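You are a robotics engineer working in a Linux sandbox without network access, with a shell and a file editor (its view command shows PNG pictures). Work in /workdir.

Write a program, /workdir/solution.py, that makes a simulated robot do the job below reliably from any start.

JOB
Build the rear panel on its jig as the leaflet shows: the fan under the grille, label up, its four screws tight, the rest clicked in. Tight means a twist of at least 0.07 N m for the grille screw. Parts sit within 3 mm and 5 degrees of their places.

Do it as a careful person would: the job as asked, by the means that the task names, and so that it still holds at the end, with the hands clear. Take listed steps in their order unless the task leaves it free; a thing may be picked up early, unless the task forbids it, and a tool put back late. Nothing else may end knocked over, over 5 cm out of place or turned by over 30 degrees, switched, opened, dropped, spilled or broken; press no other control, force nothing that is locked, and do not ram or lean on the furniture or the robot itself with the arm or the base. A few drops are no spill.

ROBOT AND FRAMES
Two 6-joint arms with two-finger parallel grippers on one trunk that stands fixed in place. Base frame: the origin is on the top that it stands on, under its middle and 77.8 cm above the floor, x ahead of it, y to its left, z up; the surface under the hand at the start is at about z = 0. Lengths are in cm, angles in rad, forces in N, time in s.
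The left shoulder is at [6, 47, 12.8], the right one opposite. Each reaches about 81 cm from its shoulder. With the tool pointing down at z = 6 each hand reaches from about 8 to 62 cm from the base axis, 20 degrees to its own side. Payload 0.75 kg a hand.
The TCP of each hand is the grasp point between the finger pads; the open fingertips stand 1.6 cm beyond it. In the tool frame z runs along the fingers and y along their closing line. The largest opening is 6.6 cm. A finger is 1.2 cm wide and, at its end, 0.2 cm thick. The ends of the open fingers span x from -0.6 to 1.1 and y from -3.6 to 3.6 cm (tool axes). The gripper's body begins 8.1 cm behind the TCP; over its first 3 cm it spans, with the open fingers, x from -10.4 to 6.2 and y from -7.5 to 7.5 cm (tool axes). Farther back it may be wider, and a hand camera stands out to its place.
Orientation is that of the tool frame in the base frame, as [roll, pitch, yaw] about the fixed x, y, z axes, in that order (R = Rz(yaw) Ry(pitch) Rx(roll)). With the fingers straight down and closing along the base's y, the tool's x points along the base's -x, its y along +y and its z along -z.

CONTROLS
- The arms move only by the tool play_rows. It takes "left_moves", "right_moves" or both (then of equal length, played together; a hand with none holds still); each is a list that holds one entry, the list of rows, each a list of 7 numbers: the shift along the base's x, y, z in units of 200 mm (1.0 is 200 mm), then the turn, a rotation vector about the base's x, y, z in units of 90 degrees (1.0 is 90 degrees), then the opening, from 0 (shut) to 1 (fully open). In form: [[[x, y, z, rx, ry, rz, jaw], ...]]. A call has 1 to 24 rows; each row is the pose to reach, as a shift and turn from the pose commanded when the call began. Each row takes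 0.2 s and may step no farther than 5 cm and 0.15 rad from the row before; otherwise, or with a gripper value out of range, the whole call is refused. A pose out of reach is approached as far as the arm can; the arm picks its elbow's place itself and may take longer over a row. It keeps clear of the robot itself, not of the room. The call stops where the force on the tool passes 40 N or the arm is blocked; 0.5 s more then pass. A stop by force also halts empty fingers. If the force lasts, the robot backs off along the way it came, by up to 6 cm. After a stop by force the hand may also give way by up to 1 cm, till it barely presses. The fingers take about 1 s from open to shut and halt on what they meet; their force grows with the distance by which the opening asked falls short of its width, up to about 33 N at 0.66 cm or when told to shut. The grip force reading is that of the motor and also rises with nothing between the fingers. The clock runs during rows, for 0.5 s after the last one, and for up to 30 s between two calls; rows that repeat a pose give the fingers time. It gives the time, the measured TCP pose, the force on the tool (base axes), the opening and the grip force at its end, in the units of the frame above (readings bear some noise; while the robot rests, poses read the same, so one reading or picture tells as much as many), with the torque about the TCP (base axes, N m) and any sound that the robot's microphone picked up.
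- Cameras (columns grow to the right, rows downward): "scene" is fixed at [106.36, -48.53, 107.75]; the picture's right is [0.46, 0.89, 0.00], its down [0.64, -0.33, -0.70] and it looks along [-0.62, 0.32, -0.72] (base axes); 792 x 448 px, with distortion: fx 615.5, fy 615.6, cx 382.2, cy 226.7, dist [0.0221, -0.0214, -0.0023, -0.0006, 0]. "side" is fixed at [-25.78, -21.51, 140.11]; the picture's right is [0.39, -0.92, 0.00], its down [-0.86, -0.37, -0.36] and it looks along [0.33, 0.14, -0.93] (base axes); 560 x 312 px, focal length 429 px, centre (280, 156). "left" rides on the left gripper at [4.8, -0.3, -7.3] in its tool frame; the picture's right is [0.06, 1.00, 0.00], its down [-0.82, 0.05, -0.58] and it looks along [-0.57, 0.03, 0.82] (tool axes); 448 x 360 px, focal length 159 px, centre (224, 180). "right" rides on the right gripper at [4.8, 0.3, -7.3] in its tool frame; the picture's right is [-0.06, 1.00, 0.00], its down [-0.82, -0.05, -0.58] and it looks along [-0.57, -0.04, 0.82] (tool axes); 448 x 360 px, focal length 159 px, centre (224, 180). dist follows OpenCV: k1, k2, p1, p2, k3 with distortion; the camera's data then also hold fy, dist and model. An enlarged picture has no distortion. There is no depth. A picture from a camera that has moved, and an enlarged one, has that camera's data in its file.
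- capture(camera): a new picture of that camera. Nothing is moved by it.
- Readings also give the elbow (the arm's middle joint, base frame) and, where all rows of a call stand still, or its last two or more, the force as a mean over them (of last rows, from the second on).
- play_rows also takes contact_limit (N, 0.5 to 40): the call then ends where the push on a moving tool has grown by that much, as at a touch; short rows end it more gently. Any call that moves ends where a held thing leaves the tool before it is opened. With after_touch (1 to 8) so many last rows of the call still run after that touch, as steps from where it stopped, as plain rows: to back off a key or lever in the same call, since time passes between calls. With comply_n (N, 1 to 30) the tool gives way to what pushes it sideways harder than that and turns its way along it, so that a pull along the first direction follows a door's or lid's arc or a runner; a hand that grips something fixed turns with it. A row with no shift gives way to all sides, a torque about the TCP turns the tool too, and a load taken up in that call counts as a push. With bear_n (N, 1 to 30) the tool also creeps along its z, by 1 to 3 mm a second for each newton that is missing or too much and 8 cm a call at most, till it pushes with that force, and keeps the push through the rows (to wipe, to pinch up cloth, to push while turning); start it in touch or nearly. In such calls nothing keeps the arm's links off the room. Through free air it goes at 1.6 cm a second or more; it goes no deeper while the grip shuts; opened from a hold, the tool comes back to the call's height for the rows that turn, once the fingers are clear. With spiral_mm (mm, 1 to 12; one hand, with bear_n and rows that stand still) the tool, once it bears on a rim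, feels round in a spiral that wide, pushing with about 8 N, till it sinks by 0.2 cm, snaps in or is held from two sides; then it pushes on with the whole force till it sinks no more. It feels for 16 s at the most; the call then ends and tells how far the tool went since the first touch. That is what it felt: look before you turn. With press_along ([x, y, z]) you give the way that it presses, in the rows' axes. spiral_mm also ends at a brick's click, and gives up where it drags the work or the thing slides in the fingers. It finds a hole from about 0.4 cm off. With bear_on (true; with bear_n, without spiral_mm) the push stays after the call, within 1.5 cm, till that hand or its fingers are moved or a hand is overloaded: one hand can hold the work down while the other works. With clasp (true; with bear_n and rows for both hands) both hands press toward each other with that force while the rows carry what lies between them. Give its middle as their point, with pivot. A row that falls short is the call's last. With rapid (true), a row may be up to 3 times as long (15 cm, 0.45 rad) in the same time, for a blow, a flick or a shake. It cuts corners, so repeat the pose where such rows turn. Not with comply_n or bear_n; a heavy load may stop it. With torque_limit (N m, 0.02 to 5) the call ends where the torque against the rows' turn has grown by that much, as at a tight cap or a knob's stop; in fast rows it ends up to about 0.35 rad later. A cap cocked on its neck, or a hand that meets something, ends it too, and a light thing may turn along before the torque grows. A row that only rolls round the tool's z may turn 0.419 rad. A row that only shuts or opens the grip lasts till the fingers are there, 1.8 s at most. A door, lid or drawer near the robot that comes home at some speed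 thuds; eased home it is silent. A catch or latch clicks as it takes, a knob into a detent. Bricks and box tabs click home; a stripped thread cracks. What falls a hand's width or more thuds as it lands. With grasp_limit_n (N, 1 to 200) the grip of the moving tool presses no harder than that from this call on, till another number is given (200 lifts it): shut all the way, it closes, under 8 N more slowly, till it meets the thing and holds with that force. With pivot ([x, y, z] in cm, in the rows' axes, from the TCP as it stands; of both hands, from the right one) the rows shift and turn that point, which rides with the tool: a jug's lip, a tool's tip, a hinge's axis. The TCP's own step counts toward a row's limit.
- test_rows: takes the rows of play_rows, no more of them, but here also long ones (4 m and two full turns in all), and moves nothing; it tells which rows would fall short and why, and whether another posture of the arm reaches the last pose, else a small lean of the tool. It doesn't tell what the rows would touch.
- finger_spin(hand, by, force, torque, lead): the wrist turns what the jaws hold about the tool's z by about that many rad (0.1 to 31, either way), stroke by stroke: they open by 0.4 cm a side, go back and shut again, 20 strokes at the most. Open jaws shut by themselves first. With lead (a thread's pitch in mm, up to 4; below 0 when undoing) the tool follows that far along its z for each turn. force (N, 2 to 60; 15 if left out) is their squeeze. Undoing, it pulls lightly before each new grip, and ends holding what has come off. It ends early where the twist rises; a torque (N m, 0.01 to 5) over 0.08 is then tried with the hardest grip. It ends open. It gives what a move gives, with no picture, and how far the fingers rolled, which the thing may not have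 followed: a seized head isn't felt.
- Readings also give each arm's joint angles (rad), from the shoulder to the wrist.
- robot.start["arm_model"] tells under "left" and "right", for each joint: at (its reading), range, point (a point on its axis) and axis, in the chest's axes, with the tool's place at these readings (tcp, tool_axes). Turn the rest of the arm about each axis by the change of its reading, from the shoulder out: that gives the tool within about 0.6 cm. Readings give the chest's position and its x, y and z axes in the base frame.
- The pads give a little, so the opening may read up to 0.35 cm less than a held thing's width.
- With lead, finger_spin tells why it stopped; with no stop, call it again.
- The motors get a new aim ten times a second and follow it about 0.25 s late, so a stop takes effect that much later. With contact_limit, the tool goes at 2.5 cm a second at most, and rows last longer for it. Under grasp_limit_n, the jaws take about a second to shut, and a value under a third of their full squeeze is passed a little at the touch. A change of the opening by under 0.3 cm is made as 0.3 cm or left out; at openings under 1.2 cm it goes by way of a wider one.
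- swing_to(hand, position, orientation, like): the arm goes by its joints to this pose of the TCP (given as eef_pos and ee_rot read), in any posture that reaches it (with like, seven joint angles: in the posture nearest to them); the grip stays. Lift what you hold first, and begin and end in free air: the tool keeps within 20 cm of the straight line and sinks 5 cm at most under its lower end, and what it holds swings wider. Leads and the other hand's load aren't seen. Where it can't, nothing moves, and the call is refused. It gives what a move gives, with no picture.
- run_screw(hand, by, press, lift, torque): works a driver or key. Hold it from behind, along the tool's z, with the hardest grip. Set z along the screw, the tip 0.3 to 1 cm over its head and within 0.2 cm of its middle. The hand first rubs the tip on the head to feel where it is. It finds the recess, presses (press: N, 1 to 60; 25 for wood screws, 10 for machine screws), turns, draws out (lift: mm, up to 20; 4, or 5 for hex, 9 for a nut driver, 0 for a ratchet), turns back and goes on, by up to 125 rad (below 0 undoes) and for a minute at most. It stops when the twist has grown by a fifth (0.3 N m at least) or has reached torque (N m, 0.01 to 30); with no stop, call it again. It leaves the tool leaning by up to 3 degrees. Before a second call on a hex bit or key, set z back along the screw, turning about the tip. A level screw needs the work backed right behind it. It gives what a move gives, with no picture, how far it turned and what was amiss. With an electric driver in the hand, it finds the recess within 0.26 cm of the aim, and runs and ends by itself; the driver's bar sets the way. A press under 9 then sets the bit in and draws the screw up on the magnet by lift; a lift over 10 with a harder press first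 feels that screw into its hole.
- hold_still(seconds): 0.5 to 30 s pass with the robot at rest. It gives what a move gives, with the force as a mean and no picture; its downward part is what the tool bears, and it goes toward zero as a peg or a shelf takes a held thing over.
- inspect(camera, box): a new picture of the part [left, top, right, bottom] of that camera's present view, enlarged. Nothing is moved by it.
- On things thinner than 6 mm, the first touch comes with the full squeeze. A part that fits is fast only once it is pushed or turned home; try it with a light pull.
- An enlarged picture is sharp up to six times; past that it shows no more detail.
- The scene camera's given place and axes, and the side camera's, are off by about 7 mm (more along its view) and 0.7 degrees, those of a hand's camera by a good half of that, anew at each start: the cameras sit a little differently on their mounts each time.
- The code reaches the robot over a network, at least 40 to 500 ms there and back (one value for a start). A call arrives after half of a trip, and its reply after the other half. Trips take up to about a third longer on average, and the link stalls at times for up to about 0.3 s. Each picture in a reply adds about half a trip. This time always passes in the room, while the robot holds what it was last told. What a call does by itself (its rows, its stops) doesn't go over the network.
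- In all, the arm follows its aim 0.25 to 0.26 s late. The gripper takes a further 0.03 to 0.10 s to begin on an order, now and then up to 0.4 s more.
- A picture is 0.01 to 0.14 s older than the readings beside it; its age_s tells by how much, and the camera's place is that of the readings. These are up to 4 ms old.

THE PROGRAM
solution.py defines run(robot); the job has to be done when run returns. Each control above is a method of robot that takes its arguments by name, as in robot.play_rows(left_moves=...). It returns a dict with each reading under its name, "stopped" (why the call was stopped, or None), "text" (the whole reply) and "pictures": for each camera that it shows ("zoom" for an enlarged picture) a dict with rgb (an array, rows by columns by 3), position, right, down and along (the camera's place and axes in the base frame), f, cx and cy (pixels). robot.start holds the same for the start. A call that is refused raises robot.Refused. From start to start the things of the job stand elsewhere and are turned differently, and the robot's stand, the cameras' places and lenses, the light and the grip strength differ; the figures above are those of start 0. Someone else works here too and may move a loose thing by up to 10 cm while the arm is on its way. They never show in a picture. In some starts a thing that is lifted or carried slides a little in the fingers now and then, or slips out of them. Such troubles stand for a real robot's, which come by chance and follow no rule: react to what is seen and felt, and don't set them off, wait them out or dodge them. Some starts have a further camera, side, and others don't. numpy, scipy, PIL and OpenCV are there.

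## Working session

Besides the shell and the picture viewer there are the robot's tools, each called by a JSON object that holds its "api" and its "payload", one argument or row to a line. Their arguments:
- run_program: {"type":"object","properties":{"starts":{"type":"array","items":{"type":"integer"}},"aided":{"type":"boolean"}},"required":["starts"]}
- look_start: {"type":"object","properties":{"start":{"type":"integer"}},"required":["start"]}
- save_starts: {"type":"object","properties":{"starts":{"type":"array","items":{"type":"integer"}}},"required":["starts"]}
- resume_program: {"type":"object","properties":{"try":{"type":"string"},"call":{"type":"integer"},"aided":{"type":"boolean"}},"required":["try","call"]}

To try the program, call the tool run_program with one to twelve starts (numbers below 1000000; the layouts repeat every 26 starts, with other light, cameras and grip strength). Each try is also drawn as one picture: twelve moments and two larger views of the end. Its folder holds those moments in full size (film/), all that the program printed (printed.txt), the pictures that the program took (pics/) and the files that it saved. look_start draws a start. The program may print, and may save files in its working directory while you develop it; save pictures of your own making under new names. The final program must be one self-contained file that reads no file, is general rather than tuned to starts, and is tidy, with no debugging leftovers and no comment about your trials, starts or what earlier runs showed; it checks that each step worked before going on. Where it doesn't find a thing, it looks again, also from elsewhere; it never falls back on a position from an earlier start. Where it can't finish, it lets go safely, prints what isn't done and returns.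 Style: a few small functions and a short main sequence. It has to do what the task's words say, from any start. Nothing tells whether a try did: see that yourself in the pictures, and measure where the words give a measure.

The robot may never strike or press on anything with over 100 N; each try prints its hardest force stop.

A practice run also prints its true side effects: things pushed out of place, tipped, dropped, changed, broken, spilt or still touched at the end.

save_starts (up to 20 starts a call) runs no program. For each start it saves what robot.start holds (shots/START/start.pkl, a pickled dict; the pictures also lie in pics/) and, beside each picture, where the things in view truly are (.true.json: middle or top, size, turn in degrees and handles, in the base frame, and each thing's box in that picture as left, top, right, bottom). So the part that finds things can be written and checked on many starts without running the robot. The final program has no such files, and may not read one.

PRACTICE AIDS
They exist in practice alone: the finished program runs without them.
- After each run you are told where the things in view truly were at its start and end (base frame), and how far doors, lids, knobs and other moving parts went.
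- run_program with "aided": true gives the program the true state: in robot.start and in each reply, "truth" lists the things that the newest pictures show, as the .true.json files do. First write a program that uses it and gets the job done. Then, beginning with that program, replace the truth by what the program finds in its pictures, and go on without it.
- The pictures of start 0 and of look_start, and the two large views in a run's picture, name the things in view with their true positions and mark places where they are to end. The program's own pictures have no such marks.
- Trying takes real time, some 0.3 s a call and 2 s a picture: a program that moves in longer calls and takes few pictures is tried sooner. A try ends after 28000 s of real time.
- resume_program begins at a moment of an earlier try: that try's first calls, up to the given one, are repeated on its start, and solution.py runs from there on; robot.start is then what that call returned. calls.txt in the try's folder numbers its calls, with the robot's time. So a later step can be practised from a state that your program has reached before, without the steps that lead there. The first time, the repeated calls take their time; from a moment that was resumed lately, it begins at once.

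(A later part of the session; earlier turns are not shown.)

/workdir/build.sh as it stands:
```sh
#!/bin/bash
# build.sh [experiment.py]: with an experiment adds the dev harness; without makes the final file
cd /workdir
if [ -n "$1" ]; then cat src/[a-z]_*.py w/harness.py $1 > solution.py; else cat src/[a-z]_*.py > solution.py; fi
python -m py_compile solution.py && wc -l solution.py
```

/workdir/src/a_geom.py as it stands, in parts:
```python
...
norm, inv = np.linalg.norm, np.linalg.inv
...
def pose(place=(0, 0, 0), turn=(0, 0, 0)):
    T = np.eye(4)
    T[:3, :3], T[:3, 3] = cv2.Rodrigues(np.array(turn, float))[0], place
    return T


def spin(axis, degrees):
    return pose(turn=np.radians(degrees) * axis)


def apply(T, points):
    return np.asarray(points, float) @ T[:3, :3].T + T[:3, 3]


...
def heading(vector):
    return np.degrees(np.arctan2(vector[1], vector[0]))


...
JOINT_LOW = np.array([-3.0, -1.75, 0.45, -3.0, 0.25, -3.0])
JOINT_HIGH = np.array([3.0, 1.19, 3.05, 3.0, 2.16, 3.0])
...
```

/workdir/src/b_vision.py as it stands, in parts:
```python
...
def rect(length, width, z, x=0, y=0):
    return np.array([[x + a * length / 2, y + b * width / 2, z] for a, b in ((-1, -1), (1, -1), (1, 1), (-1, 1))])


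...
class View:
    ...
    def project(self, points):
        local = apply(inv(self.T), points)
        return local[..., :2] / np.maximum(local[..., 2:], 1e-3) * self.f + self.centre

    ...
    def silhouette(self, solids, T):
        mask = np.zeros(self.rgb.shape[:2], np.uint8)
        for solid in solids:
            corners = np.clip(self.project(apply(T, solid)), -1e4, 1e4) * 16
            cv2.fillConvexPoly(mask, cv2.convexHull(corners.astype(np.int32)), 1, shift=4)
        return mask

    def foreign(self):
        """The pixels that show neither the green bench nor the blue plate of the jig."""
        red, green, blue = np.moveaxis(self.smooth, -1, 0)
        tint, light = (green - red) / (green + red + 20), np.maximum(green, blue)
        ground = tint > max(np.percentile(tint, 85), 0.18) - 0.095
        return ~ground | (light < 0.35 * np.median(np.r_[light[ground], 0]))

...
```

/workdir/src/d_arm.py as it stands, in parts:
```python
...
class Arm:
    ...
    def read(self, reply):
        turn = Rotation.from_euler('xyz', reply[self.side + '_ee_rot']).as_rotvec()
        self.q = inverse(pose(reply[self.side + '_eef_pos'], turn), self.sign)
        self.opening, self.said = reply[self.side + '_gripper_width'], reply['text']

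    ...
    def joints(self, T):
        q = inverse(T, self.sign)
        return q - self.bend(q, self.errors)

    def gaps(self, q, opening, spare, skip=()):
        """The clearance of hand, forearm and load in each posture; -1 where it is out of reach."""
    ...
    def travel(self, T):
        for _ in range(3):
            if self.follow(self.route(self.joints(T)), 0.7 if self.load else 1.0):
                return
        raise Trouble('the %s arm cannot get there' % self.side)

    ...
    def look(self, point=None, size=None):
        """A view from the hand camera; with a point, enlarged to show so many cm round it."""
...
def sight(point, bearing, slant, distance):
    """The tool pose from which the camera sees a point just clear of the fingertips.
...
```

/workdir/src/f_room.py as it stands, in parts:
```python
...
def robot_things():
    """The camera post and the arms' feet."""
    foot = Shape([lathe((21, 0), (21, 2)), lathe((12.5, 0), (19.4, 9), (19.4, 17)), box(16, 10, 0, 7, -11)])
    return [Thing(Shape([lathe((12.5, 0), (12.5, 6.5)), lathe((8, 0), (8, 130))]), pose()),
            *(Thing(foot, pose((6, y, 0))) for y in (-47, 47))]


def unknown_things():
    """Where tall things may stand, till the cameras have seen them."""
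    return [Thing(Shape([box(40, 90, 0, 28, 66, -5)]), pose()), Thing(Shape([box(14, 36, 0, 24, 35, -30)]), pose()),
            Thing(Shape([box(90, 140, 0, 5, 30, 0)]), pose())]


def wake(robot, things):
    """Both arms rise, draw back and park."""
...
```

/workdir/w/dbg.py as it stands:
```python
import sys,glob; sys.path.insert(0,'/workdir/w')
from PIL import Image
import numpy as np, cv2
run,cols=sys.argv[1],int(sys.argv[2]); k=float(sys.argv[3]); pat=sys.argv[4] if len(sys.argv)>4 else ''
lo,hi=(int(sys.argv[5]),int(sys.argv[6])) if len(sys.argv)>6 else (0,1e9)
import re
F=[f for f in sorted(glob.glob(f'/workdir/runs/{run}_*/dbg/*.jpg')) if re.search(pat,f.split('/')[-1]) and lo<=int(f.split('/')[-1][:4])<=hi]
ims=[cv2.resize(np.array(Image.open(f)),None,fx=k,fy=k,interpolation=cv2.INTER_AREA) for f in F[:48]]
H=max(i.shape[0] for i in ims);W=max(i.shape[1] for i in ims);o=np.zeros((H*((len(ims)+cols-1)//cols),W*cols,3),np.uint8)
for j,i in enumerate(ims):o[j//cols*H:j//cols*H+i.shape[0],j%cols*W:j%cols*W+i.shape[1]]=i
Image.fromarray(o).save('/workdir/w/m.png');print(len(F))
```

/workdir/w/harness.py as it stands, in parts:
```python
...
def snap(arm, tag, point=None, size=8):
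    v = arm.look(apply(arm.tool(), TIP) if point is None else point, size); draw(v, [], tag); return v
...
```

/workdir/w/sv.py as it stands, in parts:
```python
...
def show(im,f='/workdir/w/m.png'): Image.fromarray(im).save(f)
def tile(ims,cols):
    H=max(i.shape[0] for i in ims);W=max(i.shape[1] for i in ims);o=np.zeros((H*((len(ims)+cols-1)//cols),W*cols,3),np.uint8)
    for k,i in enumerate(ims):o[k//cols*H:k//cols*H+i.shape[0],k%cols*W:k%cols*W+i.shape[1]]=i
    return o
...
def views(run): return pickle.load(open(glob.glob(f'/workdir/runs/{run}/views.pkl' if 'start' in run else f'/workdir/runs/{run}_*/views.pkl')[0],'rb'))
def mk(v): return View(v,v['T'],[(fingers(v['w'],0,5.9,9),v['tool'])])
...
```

View /workdir/start0/pics/000_scene.png

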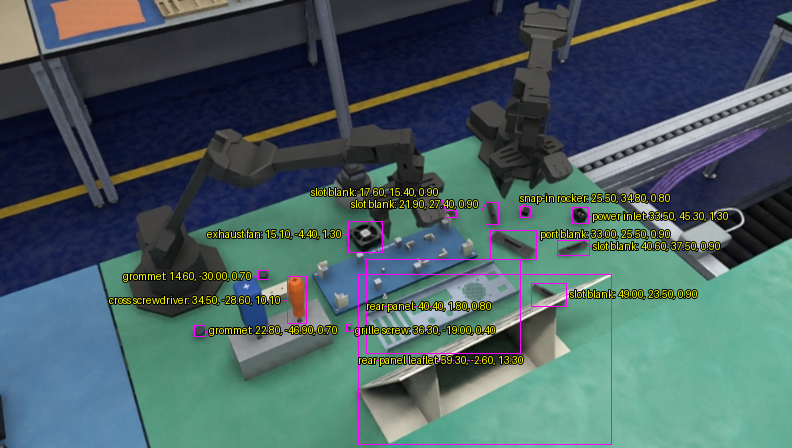

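```bash
cd /workdir; ls runs | head -60; grep -il leaflet exp/*.py; ls runs/001_*/pics | head -40; cat w/sum.txt | head -40
```

```text
003_start1
004_start1
005_start1
006_start1
007_start1
008_start5
009_start5
010_start5
011_start5
012_start0
013_start0
014_start0
015_start0
016_start0
017_start0
018_start0
019_start0
020_start1
020_start17
020_start23
020_start4
020_start5
020_start8
021_start0
022_start0
023_start0
024_start0
025_start0
026_start0
027_start0
028_start0
029_start0
030_start0
031_start0
032_start14
032_start4
032_start5
033_start0
034_start0
035_start0
036_start0
037_start0
038_start0
039_start0
040_start0
041_start0
042_start0
043_start0
044_start0
045_start0
046_start0
047_start0
===== 0 ['scene', 'right', 'left', 'side'] [35.98, 21.41, 22.73] [34.87, -6.2, 22.6] [106.36 -48.53 107.75] [6.0, 47.0, 0.0]
   cross screwdriver [34.5, -28.6, 10.1] -90.0 1 
   exhaust fan [15.1, -4.4, 1.3] -85.0 0 
   grille screw [26.7, -5.8, 1.4] -34.0 75 
   grille screw [32.8, -8.6, 0.7] 41.0 180 
   grille screw [36.3, -19.0, 0.4] 0.0 75 
   grommet [14.6, -30.0, 0.7] 161.0 0 
   grommet [22.8, -46.9, 0.7] 113.0 0 
   port blank [33.0, 25.5, 0.9] -155.0 0 
   power inlet [33.5, 45.3, 1.3] 176.0 0 
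   rear panel [40.4, 1.8, 0.8] -90.0 0 
   rear panel leaflet [59.3, -2.6, 13.3] -89.0 0 
   slot blank [17.6, 15.4, 0.9] -177.0 0 
   slot blank [21.9, 27.4, 0.9] -115.0 0 
   slot blank [40.6, 37.5, 0.9] 177.0 0 
   slot blank [49.0, 23.5, 0.9] -67.0 0 
   snap-in rocker [25.5, 34.8, 0.8] -49.0 82 
===== 1 ['scene', 'right', 'left', 'side'] [27.7, 39.48, 27.74] [39.57, -47.04, 20.46] [-13.66 -56.97  96.01] [6.0, 47.0, 0.0]
   electric cross screwdriver [34.4, -27.3, 15.9] -90.0 0 
   exhaust fan [8.3, 15.4, 1.3] -27.0 0 
   grille screw [11.7, -6.6, 0.4] -133.0 75 
   grille screw [15.2, -9.6, 0.4] -131.0 75 
   grille screw [4.7, -21.3, 0.4] -16.0 75 
   grommet [12.2, -15.3, 0.7] 167.0 0 
   grommet [25.5, -29.4, 0.7] 157.0 0 
   port blank [45.8, 38.3, 0.9] -70.0 0 
   power inlet [29.9, 48.1, 1.3] -120.0 0 
   rear panel [42.3, 10.1, 0.8] -86.0 0 
   slot blank [17.7, 31.5, 0.9] 57.0 0 
   slot blank [21.8, 52.3, 0.9] 44.0 0 
   slot blank [37.4, 34.0, 0.9] -176.0 0 
   slot blank [43.6, 56.5, 0.9] 78.0 0 
   snap-in rocker [6.3, 32.8, 0.8] 10.0 82 
   {'name': 'way bar (green end pushed in: it drives in; red: o', 'centre': [33.9, -27.3, 10.8], 'moves': 'slides', 'axis': [-1.0, 0.0, -0.01], 'now': 0.5, 'shut_open': [-0.5, 0.5]}
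===== 2 ['scene', 'right', 'left', 'side'] [32.06, 15.04, 22.72] [34.62, -7.65, 22.58] [-36.42 -67.37 112.93] [6.0, 47.0, 0.0]
   cross screwdriver [34.5, -28.6, 10.1] -90.0 1 
   exhaust fan [10.2, -1.2, 1.3] -179.0 0 
   grille screw [0.2, -12.2, 0.4] 9.0 75 
   grille screw [26.9, -4.4, 1.4] -161.0 75 
   grille screw [28.4, -8.6, 1.4] 108.0 75 ls: cannot access 'runs/001_*/pics': No such file or directory
```

```bash
cd /workdir; ls runs/003_start1 runs/003_start1/pics | head -60; ls pics | head; ls runs/008_start5/pics | head -80; head -30 exp/e1.py
```

```text
runs/003_start1:
pics

runs/003_start1/pics:
000_left.json
000_left.png
000_right.json
000_right.png
000_scene.json
000_scene.png
000_side.json
000_side.png
000_left.json
000_left.png
000_right.json
000_right.png
000_scene.json
000_scene.png
000_side.json
000_side.png
def experiment(robot):
    unknown = unknown_things(); things = robot_things() + unknown
    arms = wake(robot, things)
    DEV['tag'] = 'cal'
    jig = calibrate(arms, things)
    say('jig', jig.T[:3, 3], heading(jig.T[:3, 0]))
    for a in arms: say(a.side, np.degrees(a.errors[:8]), a.errors[8:11], np.degrees(a.errors[11:]), (a.lag * 1000).round().tolist())
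    pickle.dump(([a.errors for a in arms], [a.mount for a in arms], [a.lag for a in arms], jig.T), open('cal.pkl', 'wb'))
    DEV['tag'] = 'survey'
    for arm, spots in zip(arms, (((24, 54), (46, 54), (52, 32), (28, 34), (5, 28), (10, 12), (28, 12), (44, 12)), ((20, -44), (44, -44), (44, -12), (24, -24), (4, -28), (8, -10), (26, -6)))):
        for p in spots:
            opts = list(product(range(0, 360, 30), (0, 15, 30, 45)))
            v = view_from(arm, [sight((*p, 0), b, s, 32) for b, s in opts], None, costs=np.array(opts)[:, 1] / 10)
            if v is None: say('no view', p)
        park(arm)
```

```bash
cd /workdir; cat > exp/e17.py <<'E'
def experiment(robot):
    unknown = unknown_things(); things = robot_things() + unknown
    arms = wake(robot, things)
    arm = arms[1]
    T = sight((57, -2, 14), 10, 62, 40)
    print(arm.joints(T), arm.gaps(arm.joints(T[None]), 6.6, .5))
    arm.travel(T)
    v = snap(arm, 'all', np.array((57, -2, 14)), 50)
    for y in (10, -12):
        for z in (20, 7):
            snap(arm, 'q', np.array((51 + z * .5, y, z)), 20)
E
./build.sh exp/e17.py
```

```text
1044 solution.py
```

{"api": "run_program", "payload": {
  "starts": [0],
  "aided": true
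}}

```text
start 0: the program ran to its end; ended at 20 s after 12 calls; force stops 0; side effects: none; picture: runs/048_start0/film.png
truly, at the start (base frame, cm): exhaust fan middle [15.1, -4.4, 1.3], turned -85.0 degrees; rear panel middle [40.4, 1.8, 0.8], turned -90.0 degrees; grille screw middle [32.8, -8.6, 0.7], turned 41.0 degrees; grille screw middle [26.7, -5.8, 1.4], turned -34.0 degrees; grille screw middle [36.3, -19.0, 0.4], turned 0.0 degrees; power inlet middle [33.5, 45.3, 1.3], turned 176.0 degrees; snap-in rocker middle [25.5, 34.8, 0.8], turned -49.0 degrees; port blank middle [33.0, 25.5, 0.9], turned -155.0 degrees; grommet middle [22.8, -46.9, 0.7], turned 113.0 degrees; grommet middle [14.6, -30.0, 0.7], turned 161.0 degrees; slot blank middle [49.0, 23.5, 0.9], turned -67.0 degrees; slot blank middle [40.6, 37.5, 0.9], turned 177.0 degrees; slot blank middle [21.9, 27.4, 0.9], turned -115.0 degrees; slot blank middle [17.6, 15.4, 0.9], turned -177.0 degrees; cross screwdriver middle [34.5, -28.6, 10.1], turned -90.0 degrees; rear panel leaflet middle [59.3, -2.6, 13.3], turned -89.0 degrees
truly, at the end (base frame, cm): exhaust fan middle [15.1, -4.4, 1.3], turned -85.0 degrees; rear panel middle [40.4, 1.8, 0.8], turned -90.0 degrees; grille screw middle [32.8, -8.6, 0.7], turned 41.0 degrees; grille screw middle [26.7, -5.8, 1.4], turned -34.0 degrees; grille screw middle [36.3, -19.0, 0.4], turned 0.0 degrees; power inlet middle [33.5, 45.3, 1.3], turned 176.0 degrees; snap-in rocker middle [25.5, 34.8, 0.8], turned -49.0 degrees; port blank middle [33.0, 25.5, 0.9], turned -155.0 degrees; grommet middle [22.8, -46.9, 0.7], turned 113.0 degrees; grommet middle [14.6, -30.0, 0.7], turned 161.0 degrees; slot blank middle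 [49.0, 23.5, 0.9], turned -67.0 degrees; slot blank middle [40.6, 37.5, 0.9], turned 177.0 degrees; slot blank middle [21.9, 27.4, 0.9], turned -115.0 degrees; slot blank middle [17.6, 15.4, 0.9], turned -177.0 degrees; cross screwdriver middle [34.5, -28.6, 10.1], turned -90.0 degrees; exhaust fan rotor middle [15.1, -4.4, 1.2], turned to 0.0 degrees (shut 0.0, open 360.0)
truly, parts that move: way bar (green end pushed in: it drives in; red: o slides from -5 (shut) to 5 (open) mm: 5 at the start, 5 to 5 on the way, 5 at the end; exhaust fan rotor turns from 0 (shut) to 360 (open) degrees: 0 at the start, 0 to 0 on the way, 0 at the end
[ 1.31  0.11  1.36 -0.75  1.33  1.19] [29.57]
real 6 s, 12 calls
```

```bash
cd /workdir; python w/dbg.py 048 3 1.3 ; ls runs/048_start0/dbg
```

```text
5
0008_001_all.jpg
0009_002_q.jpg
0010_003_q.jpg
0011_004_q.jpg
0012_005_q.jpg
```

View /workdir/w/m.png

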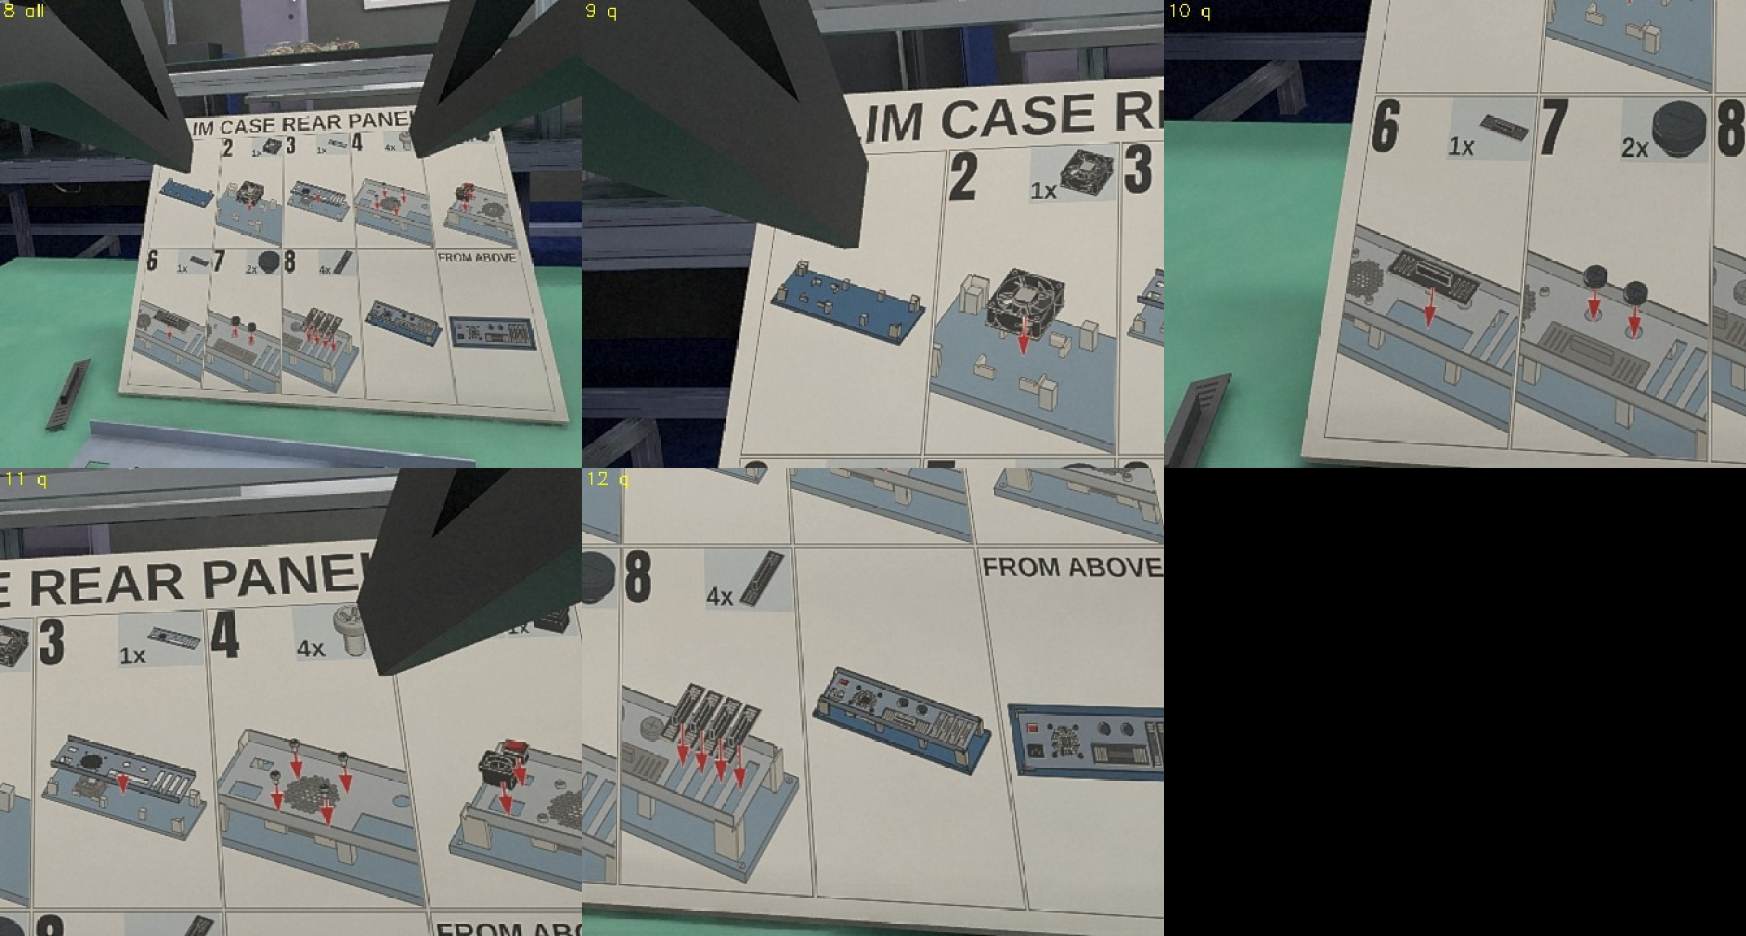

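```bash
cd /workdir; cat > exp/e17.py <<'E'
def experiment(robot):
    unknown = unknown_things(); things = robot_things() + unknown
    arms = wake(robot, things)
    arm = arms[1]
    arm.travel(sight((57, -2, 14), 10, 62, 40))
    v = arm.look(np.array((57, -2, 14)), 50)
    P = []
    for u, w in ((250, 200), (475, 200), (490, 333)):
        px = np.array((447 - u / 1.3, 359 - w / 1.3)); ray = v.T[:3, :3] @ np.r_[(px - v.centre) / v.f, 1]
        P.append(v.T[:3, 3] + ray * (53 + 0.5 * 0 - v.T[0, 3]) / ray[0])
    for (u, w), size in zip(((250, 200), (470, 200), (475, 333), (400, 323)), (6, 6, 6, 8)):
        px = np.array((447 - u / 1.3, 359 - w / 1.3)); ray = v.T[:3, :3] @ np.r_[(px - v.centre) / v.f, 1]
        t = (51.5 + 0.5 * v.T[2, 3] - v.T[0, 3]) / (ray[0] - .5 * ray[2]); P.append(v.T[:3, 3] + ray * t)
    for p in P[3:]:
        for b in (0, 15, -15, 30):
            T = sight(p, b, 60, 17); q = arm.joints(T[None])
            if ((q > JOINT_LOW) & (q < JOINT_HIGH)).all(): break
        arm.things[:] = things[:3]
        arm.travel(T); snap(arm, 'z', p, 11)
E
./build.sh exp/e17.py
```

```text
1052 solution.py
```

{"api": "run_program", "payload": {
  "starts": [0],
  "aided": true
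}}

```text
start 0: the program ran to its end; ended at 29 s after 16 calls; force stops 0; side effects: none; picture: runs/049_start0/film.png
truly, at the start (base frame, cm): exhaust fan middle [15.1, -4.4, 1.3], turned -85.0 degrees; rear panel middle [40.4, 1.8, 0.8], turned -90.0 degrees; grille screw middle [32.8, -8.6, 0.7], turned 41.0 degrees; grille screw middle [26.7, -5.8, 1.4], turned -34.0 degrees; grille screw middle [36.3, -19.0, 0.4], turned 0.0 degrees; power inlet middle [33.5, 45.3, 1.3], turned 176.0 degrees; snap-in rocker middle [25.5, 34.8, 0.8], turned -49.0 degrees; port blank middle [33.0, 25.5, 0.9], turned -155.0 degrees; grommet middle [22.8, -46.9, 0.7], turned 113.0 degrees; grommet middle [14.6, -30.0, 0.7], turned 161.0 degrees; slot blank middle [49.0, 23.5, 0.9], turned -67.0 degrees; slot blank middle [40.6, 37.5, 0.9], turned 177.0 degrees; slot blank middle [21.9, 27.4, 0.9], turned -115.0 degrees; slot blank middle [17.6, 15.4, 0.9], turned -177.0 degrees; cross screwdriver middle [34.5, -28.6, 10.1], turned -90.0 degrees; rear panel leaflet middle [59.3, -2.6, 13.3], turned -89.0 degrees
truly, at the end (base frame, cm): exhaust fan middle [15.1, -4.4, 1.3], turned -85.0 degrees; rear panel middle [40.4, 1.8, 0.8], turned -90.0 degrees; grille screw middle [32.8, -8.6, 0.7], turned 41.0 degrees; grille screw middle [26.7, -5.8, 1.4], turned -34.0 degrees; grille screw middle [36.3, -19.0, 0.4], turned 0.0 degrees; power inlet middle [33.5, 45.3, 1.3], turned 176.0 degrees; snap-in rocker middle [25.5, 34.8, 0.8], turned -49.0 degrees; port blank middle [33.0, 25.5, 0.9], turned -155.0 degrees; grommet middle [22.8, -46.9, 0.7], turned 113.0 degrees; grommet middle [14.6, -30.0, 0.7], turned 161.0 degrees; slot blank middle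 [49.0, 23.5, 0.9], turned -67.0 degrees; slot blank middle [40.6, 37.5, 0.9], turned 177.0 degrees; slot blank middle [21.9, 27.4, 0.9], turned -115.0 degrees; slot blank middle [17.6, 15.4, 0.9], turned -177.0 degrees; rear panel leaflet middle [59.3, -2.6, 13.3], turned -89.0 degrees; cross screwdriver middle [34.5, -28.6, 10.1], turned -90.0 degrees
truly, parts that move: way bar (green end pushed in: it drives in; red: o slides from -5 (shut) to 5 (open) mm: 5 at the start, 5 to 5 on the way, 5 at the end; exhaust fan rotor turns from 0 (shut) to 360 (open) degrees: 0 at the start, 0 to 0 on the way, 0 at the end
real 8 s, 16 calls
```

```bash
cd /workdir; python w/dbg.py 049 2 2
```

```text
4
```

View /workdir/w/m.png

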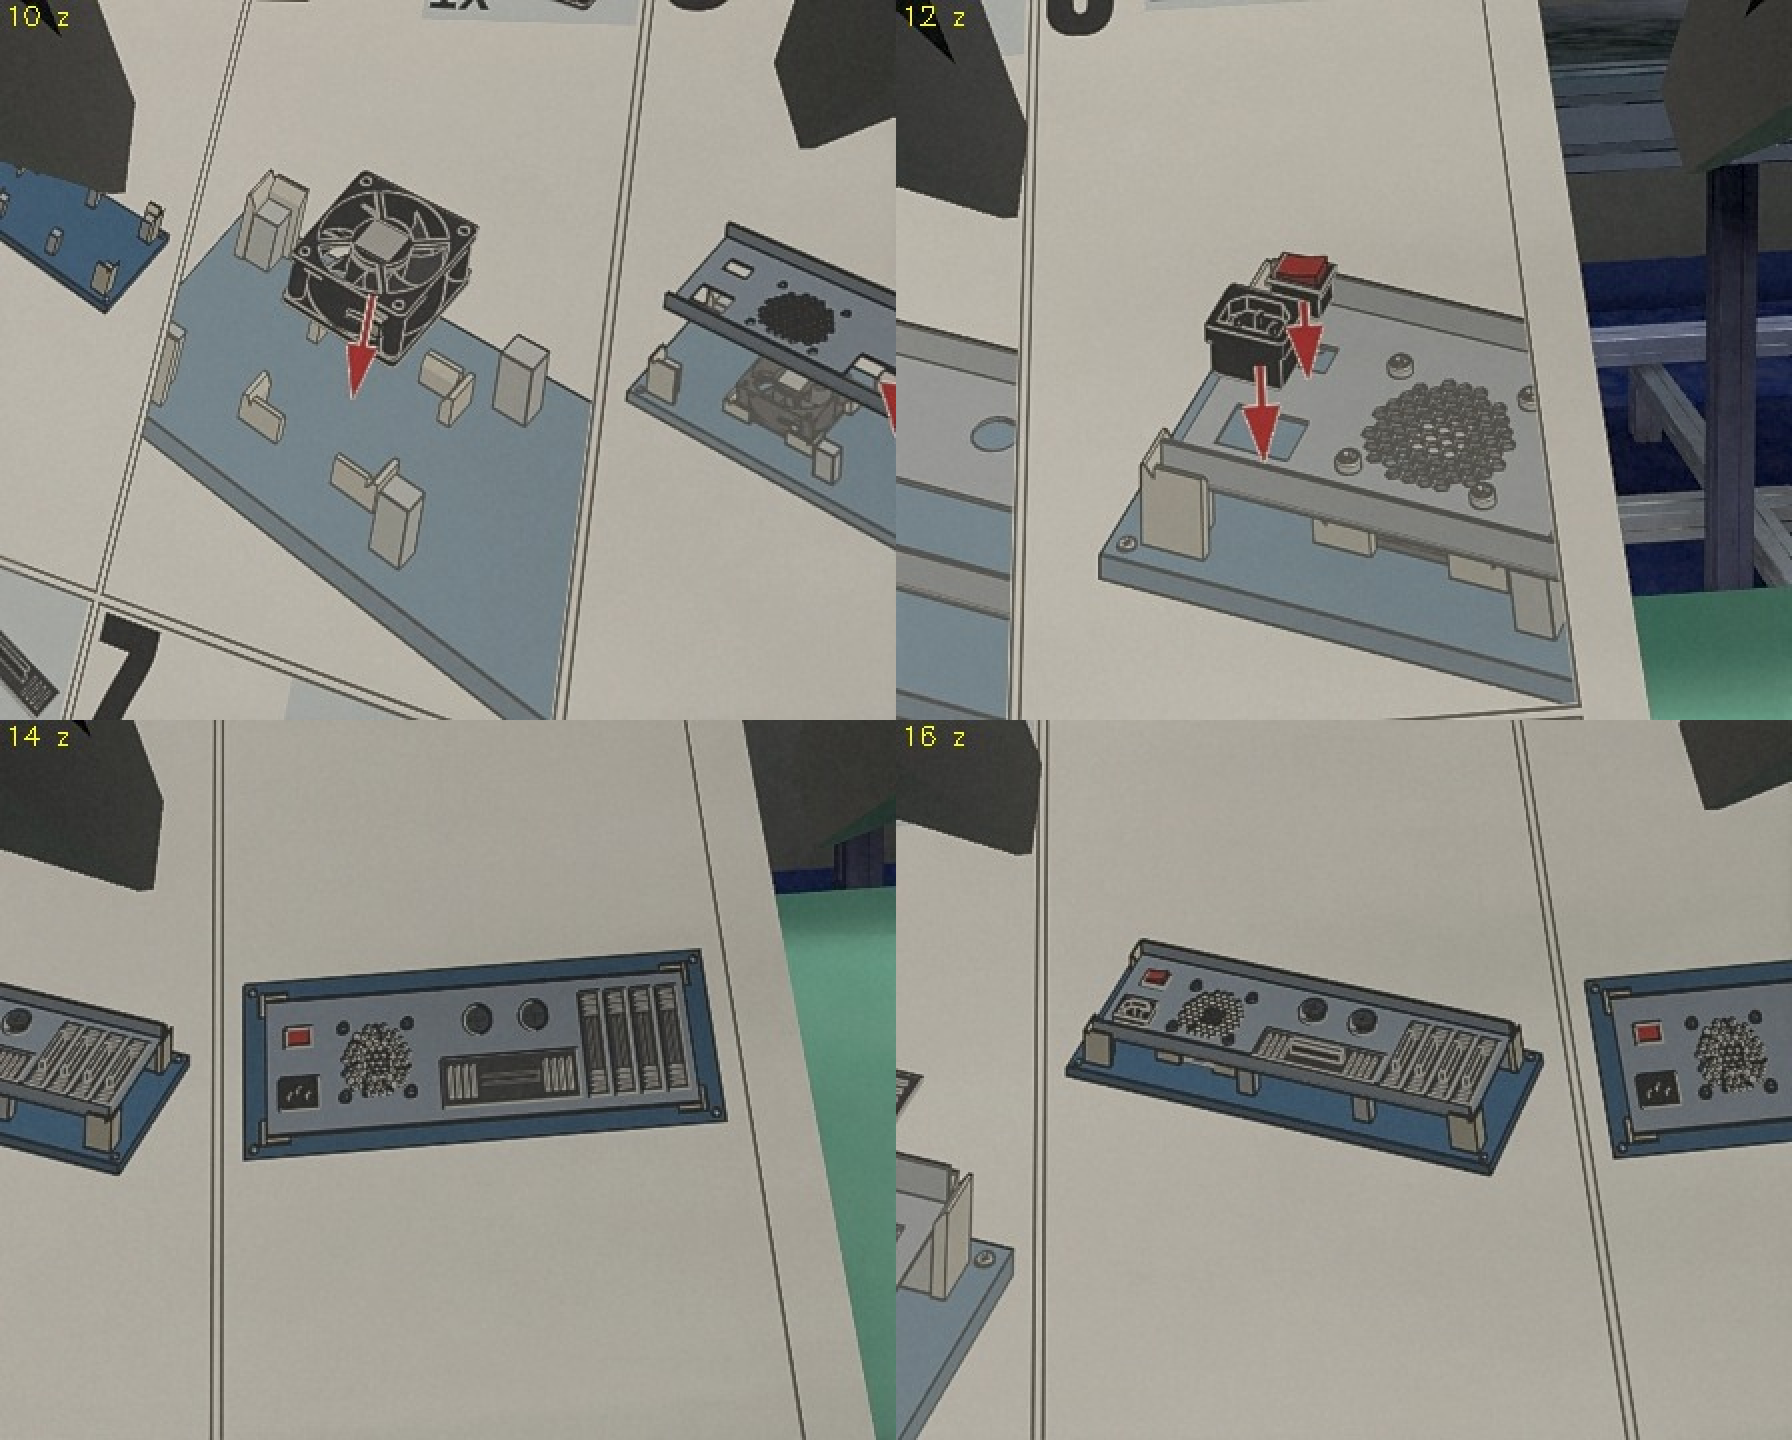

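```bash
cd /workdir
python - <<'E'
import pickle,numpy as np,collections
np.set_printoptions(precision=1,suppress=True,linewidth=200)
L=pickle.load(open('w/layouts.pkl','rb'))
by=collections.defaultdict(list)
for s,(J,ts) in L.items():
    for t in ts:
        if 'yaw' in t: by[t['name']].append([*t['centre'],t['yaw'],t['tilt'],s])
for n,v in by.items():
    v=np.array(v); print(n,len(v),'x',v[:,0].min(),v[:,0].max(),'y',v[:,1].min(),v[:,1].max(),'yaw',v[:,3].min(),v[:,3].max(),'tilts',sorted(set(v[:,4].round())))
print({s:collections.Counter(t['name'][:8] for t in ts if 'yaw' in t).total() for s,(J,ts) in L.items()})
for s,(J,ts) in L.items():
    print(s,J[:2,3],[ (t['name'][:5],t['centre'][:2],t['yaw']) for t in ts if 'yaw' in t and ('leafl' in t['name'] or 'driver' in t['name'])])
E
```

```text
exhaust fan 26 x 1.8 56.2 y -16.0 58.2 yaw -179.0 155.0 tilts [np.float64(0.0)]
rear panel 26 x 34.9 43.2 y -10.2 10.1 yaw -95.0 97.0 tilts [np.float64(0.0)]
grille screw 85 x -1.2 41.3 y -41.9 15.3 yaw -179.0 171.0 tilts [np.float64(75.0), np.float64(180.0)]
power inlet 26 x 7.2 48.2 y 0.5 48.8 yaw -177.0 178.0 tilts [np.float64(0.0)]
snap-in rocker 26 x -2.5 61.8 y 0.2 47.7 yaw -162.0 176.0 tilts [np.float64(82.0)]
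port blank 26 x 15.8 53.3 y 14.8 58.1 yaw -168.0 179.0 tilts [np.float64(0.0)]
grommet 52 x -2.0 44.8 y -46.9 8.0 yaw -176.0 179.0 tilts [np.float64(0.0)]
slot blank 104 x 2.2 59.6 y -1.3 56.5 yaw -179.0 177.0 tilts [np.float64(0.0)]
cross screwdriver 16 x 29.5 34.5 y -33.6 -23.6 yaw -90.0 -90.0 tilts [np.float64(1.0)]
rear panel leaflet 8 x 53.6 62.9 y -12.2 0.4 yaw -95.0 -82.0 tilts [np.float64(0.0)]
electric cross screwdriver 12 x 34.4 34.4 y -37.3 -27.3 yaw -90.0 -90.0 tilts [np.float64(0.0)]
{0: 16, 1: 15, 2: 16, 3: 16, 4: 16, 5: 16, 6: 15, 7: 16, 8: 16, 9: 15, 10: 16, 11: 15, 12: 15, 13: 16, 14: 14, 15: 14, 16: 16, 17: 16, 18: 16, 19: 16, 20: 16, 21: 16, 22: 16, 23: 16, 24: 16, 25: 16}
0 [26.6 -1.4] [('cross', [34.5, -28.6], -90.0), ('rear ', [59.3, -2.6], -89.0)]
1 [24.6  8.4] [('elect', [34.4, -27.3], -90.0)]
2 [26.3 -2.6] [('cross', [34.5, -28.6], -90.0), ('rear ', [61.4, -9.9], -84.0)]
3 [27.6  7.9] [('elect', [34.4, -27.3], -90.0)]
4 [25.1 -1.3] [('cross', [34.5, -28.6], -90.0), ('rear ', [61.9, -1.5], -95.0)]
5 [26.2  3.7] [('cross', [34.5, -23.6], -90.0)]
6 [24.5 -3.4] [('cross', [34.5, -28.6], -90.0), ('elect', [34.4, -37.3], -90.0)]
7 [26.2  7.5] [('elect', [34.4, -27.3], -90.0)]
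8 [26.5 -2.6] [('cross', [34.5, -28.6], -90.0)]
9 [26.2  3.4] [('cross', [34.5, -23.6], -90.0), ('elect', [34.4, -32.3], -90.0), ('rear ', [61.0, 0.4], -88.0)]
10 [24.5 -3. ] [('cross', [34.5, -28.6], -90.0)]
11 [25.8 -2.3] [('cross', [34.5, -28.6], -90.0), ('rear ', [62.9, -4.5], -91.0), ('elect', [34.4, -37.3], -90.0)]
12 [27.2 -3.1] [('cross', [34.5, -28.6], -90.0)]
13 [21.4 -7.1] [('rear ', [55.4, -8.1], -95.0)]
14 [26.3  8.4] [('elect', [34.4, -27.3], -90.0)]
15 [25.6  8.3] [('elect', [34.4, -27.3], -90.0)]
16 [20.7 -5.3] [('rear ', [55.2, -12.2], -82.0)]
17 [20.5 -6.4] [('rear ', [53.6, -8.5], -89.0)]
18 [27.3 -1.8] [('cross', [34.5, -28.6], -90.0)]
19 [24.6  2.4] [('elect', [34.4, -32.3], -90.0)]
20 [26.  -1.6] [('cross', [34.5, -28.6], -90.0)]
21 [26.3 -1.4] [('cross', [34.5, -28.6], -90.0), ('elect', [34.4, -37.3], -90.0)]
22 [26.5 -1.5] [('cross', [34.5, -28.6], -90.0), ('elect', [34.4, -37.3], -90.0)]
23 [26.5 -2.5] [('elect', [34.4, -37.3], -90.0)]
24 [19.8 -6.2] [('cross', [29.5, -33.6], -90.0)]
25 [21.4  3.3] [('cross', [29.5, -23.6], -90.0)]
```

```bash
cd /workdir; cat > w/t.py <<'E'
exec(open('/workdir/w/sv.py').read())
CELL=.25
GRID=np.stack(np.meshgrid(np.arange(-12,76,CELL),np.arange(-58,68,CELL),0,indexing='ij'),-1)[:,:,0]
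def chart(vs):
    seen,green=np.zeros((2,)+GRID.shape[:2])
    for w in vs:
        u,v=np.moveaxis(w.project(GRID).astype(np.float32),-1,0)
        steep=norm(GRID-w.T[:3,3],axis=2)<min(2*w.T[2,3],60)
        free=1-cv2.dilate(w.silhouette(w.blockers[0][0].solids,w.blockers[0][1]),np.ones((5,5)))
        seen+=cv2.remap(free,u,v,cv2.INTER_NEAREST)*steep
        green+=cv2.remap((~w.foreign()&(w.smooth[...,1]>w.smooth[...,2])).astype(np.uint8),u,v,cv2.INTER_NEAREST)*steep
    return np.where(green>0,-1,seen>0).astype(np.float32)
def match(C,length,width):
    reach=int((length/2+3)/CELL); cells=np.stack(np.meshgrid(*[np.arange(-reach,reach+1)*CELL]*2,0,indexing='ij'),-1)[:,:,0]
    best=[]
    for yaw in range(-106,-73,2):
        out=(abs(apply(spin(Z,-yaw),cells)[...,:2])-(length/2,width/2)).max(-1)
        k=-np.sign(out)*(abs(out)<.8)
        s=cv2.filter2D(C,-1,(k/abs(k).sum()).astype(np.float32),borderType=cv2.BORDER_CONSTANT)
        best.append((s.max(),yaw,GRID.reshape(-1,3)[s.argmax()]))
    s,yaw,p=max(best,key=lambda b:b[0]); return s,pose(p)@spin(Z,yaw)
ims=[];L=pickle.load(open('/workdir/w/layouts.pkl','rb'))
for s in (1,4,5,8,17,23):
    run='020_start%d'%s
    V=[v for v in views(run) if v['tag']in('survey',)]
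    C=chart([mk(v) for v in V]); im=np.zeros(C.shape+(3,),np.uint8); im[...,0]=255*(C>0); im[...,1]=160*(C<0)
    print(s,[(t['name'][:9],t['centre'],t['yaw']) for v in V for t in v['truth'] if 'leafl' in t['name']][:1],[(t['name'][:9],t['centre'],t['yaw']) for t in L[s][1] if t['name'] in('rear panel','cross screwdriver','electric cross screwdriver')])
    for name,l,w in (('jig',36.4,12.8),('leaf',42,19),('panel',33,10),('stand',19,8),('rest',11,3)):
        sc,T=match(C,l,w); print('   ',name,'%.2f'%sc,T[:2,3],round(heading(T[:3,0])))
        C[(abs(apply(inv(T),GRID)[...,:2])-(l/2,w/2)).max(-1)<.3]=0
        P=(apply(T,rect(l,w,0))[:,:2]-(-12,-58))/CELL; cv2.polylines(im,[P[:,::-1].round().astype(np.int32)],True,(255,255,255))
    ims.append(im[::-1,::-1])
show(tile(ims,3))
E
python w/t.py
```

```text
1 [] [('rear pane', [42.3, 10.1, 0.8], -86.0), ('electric ', [34.4, -27.3, 15.9], -90.0)]
    jig 0.94 [25.5  8. ] -90
    leaf 0.62 [62.   10.75] -90
    panel 0.53 [42.5 10. ] -86
    stand 0.59 [ 34.75 -22.75] -90
    rest 0.83 [ 20.25 -18.5 ] -90
4 [] [('rear pane', [41.2, 3.8, 0.8], -86.0), ('cross scr', [34.5, -28.6, 10.1], -90.0)]
    jig 0.00 [-12. -58.] -106
    leaf 0.00 [-12. -58.] -106
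    panel 0.00 [-12. -58.] -106
    stand 0.00 [-12. -58.] -106
    rest 0.00 [-12. -58.] -106
5 [] [('rear pane', [39.8, 2.8, 0.8], -93.0), ('cross scr', [34.5, -23.6, 10.1], -90.0)]
    jig 0.00 [-12. -58.] -106
    leaf 0.00 [-12. -58.] -106
    panel 0.00 [-12. -58.] -106
    stand 0.00 [-12. -58.] -106
    rest 0.00 [-12. -58.] -106
8 [] [('rear pane', [41.2, -2.4, 0.8], -92.0), ('cross scr', [34.5, -28.6, 10.1], -90.0)]
    jig 0.83 [26.25 -1.75] -90
    leaf 0.55 [63.75  3.25] -90
    panel 0.82 [42. -2.] -92
    stand 0.66 [ 35.75 -32.75] -90
    rest 0.91 [ 21.25 -29.  ] -90
17 [('rear pane', [53.6, -8.5, 13.3], -89.0)] [('rear pane', [34.9, -10.2, 0.8], -95.0)]
    jig 0.86 [21. -7.] -90
    leaf 0.61 [54.  -8.5] -90
    panel 0.70 [ 36.   -10.25] -94
    stand 0.51 [ 30.5  -39.25] -90
    rest 0.93 [ 16. -34.] -90
23 [] [('rear pane', [41.6, -0.2, 0.8], -95.0), ('electric ', [34.4, -37.3, 15.9], -90.0)]
    jig 0.90 [25.5 -2. ] -90
    leaf 0.48 [60.5  -0.75] -92
    panel 0.80 [41.5 -0.5] -96
    stand 0.60 [ 34.5  -33.25] -90
    rest 0.90 [ 20. -29.] -90
```

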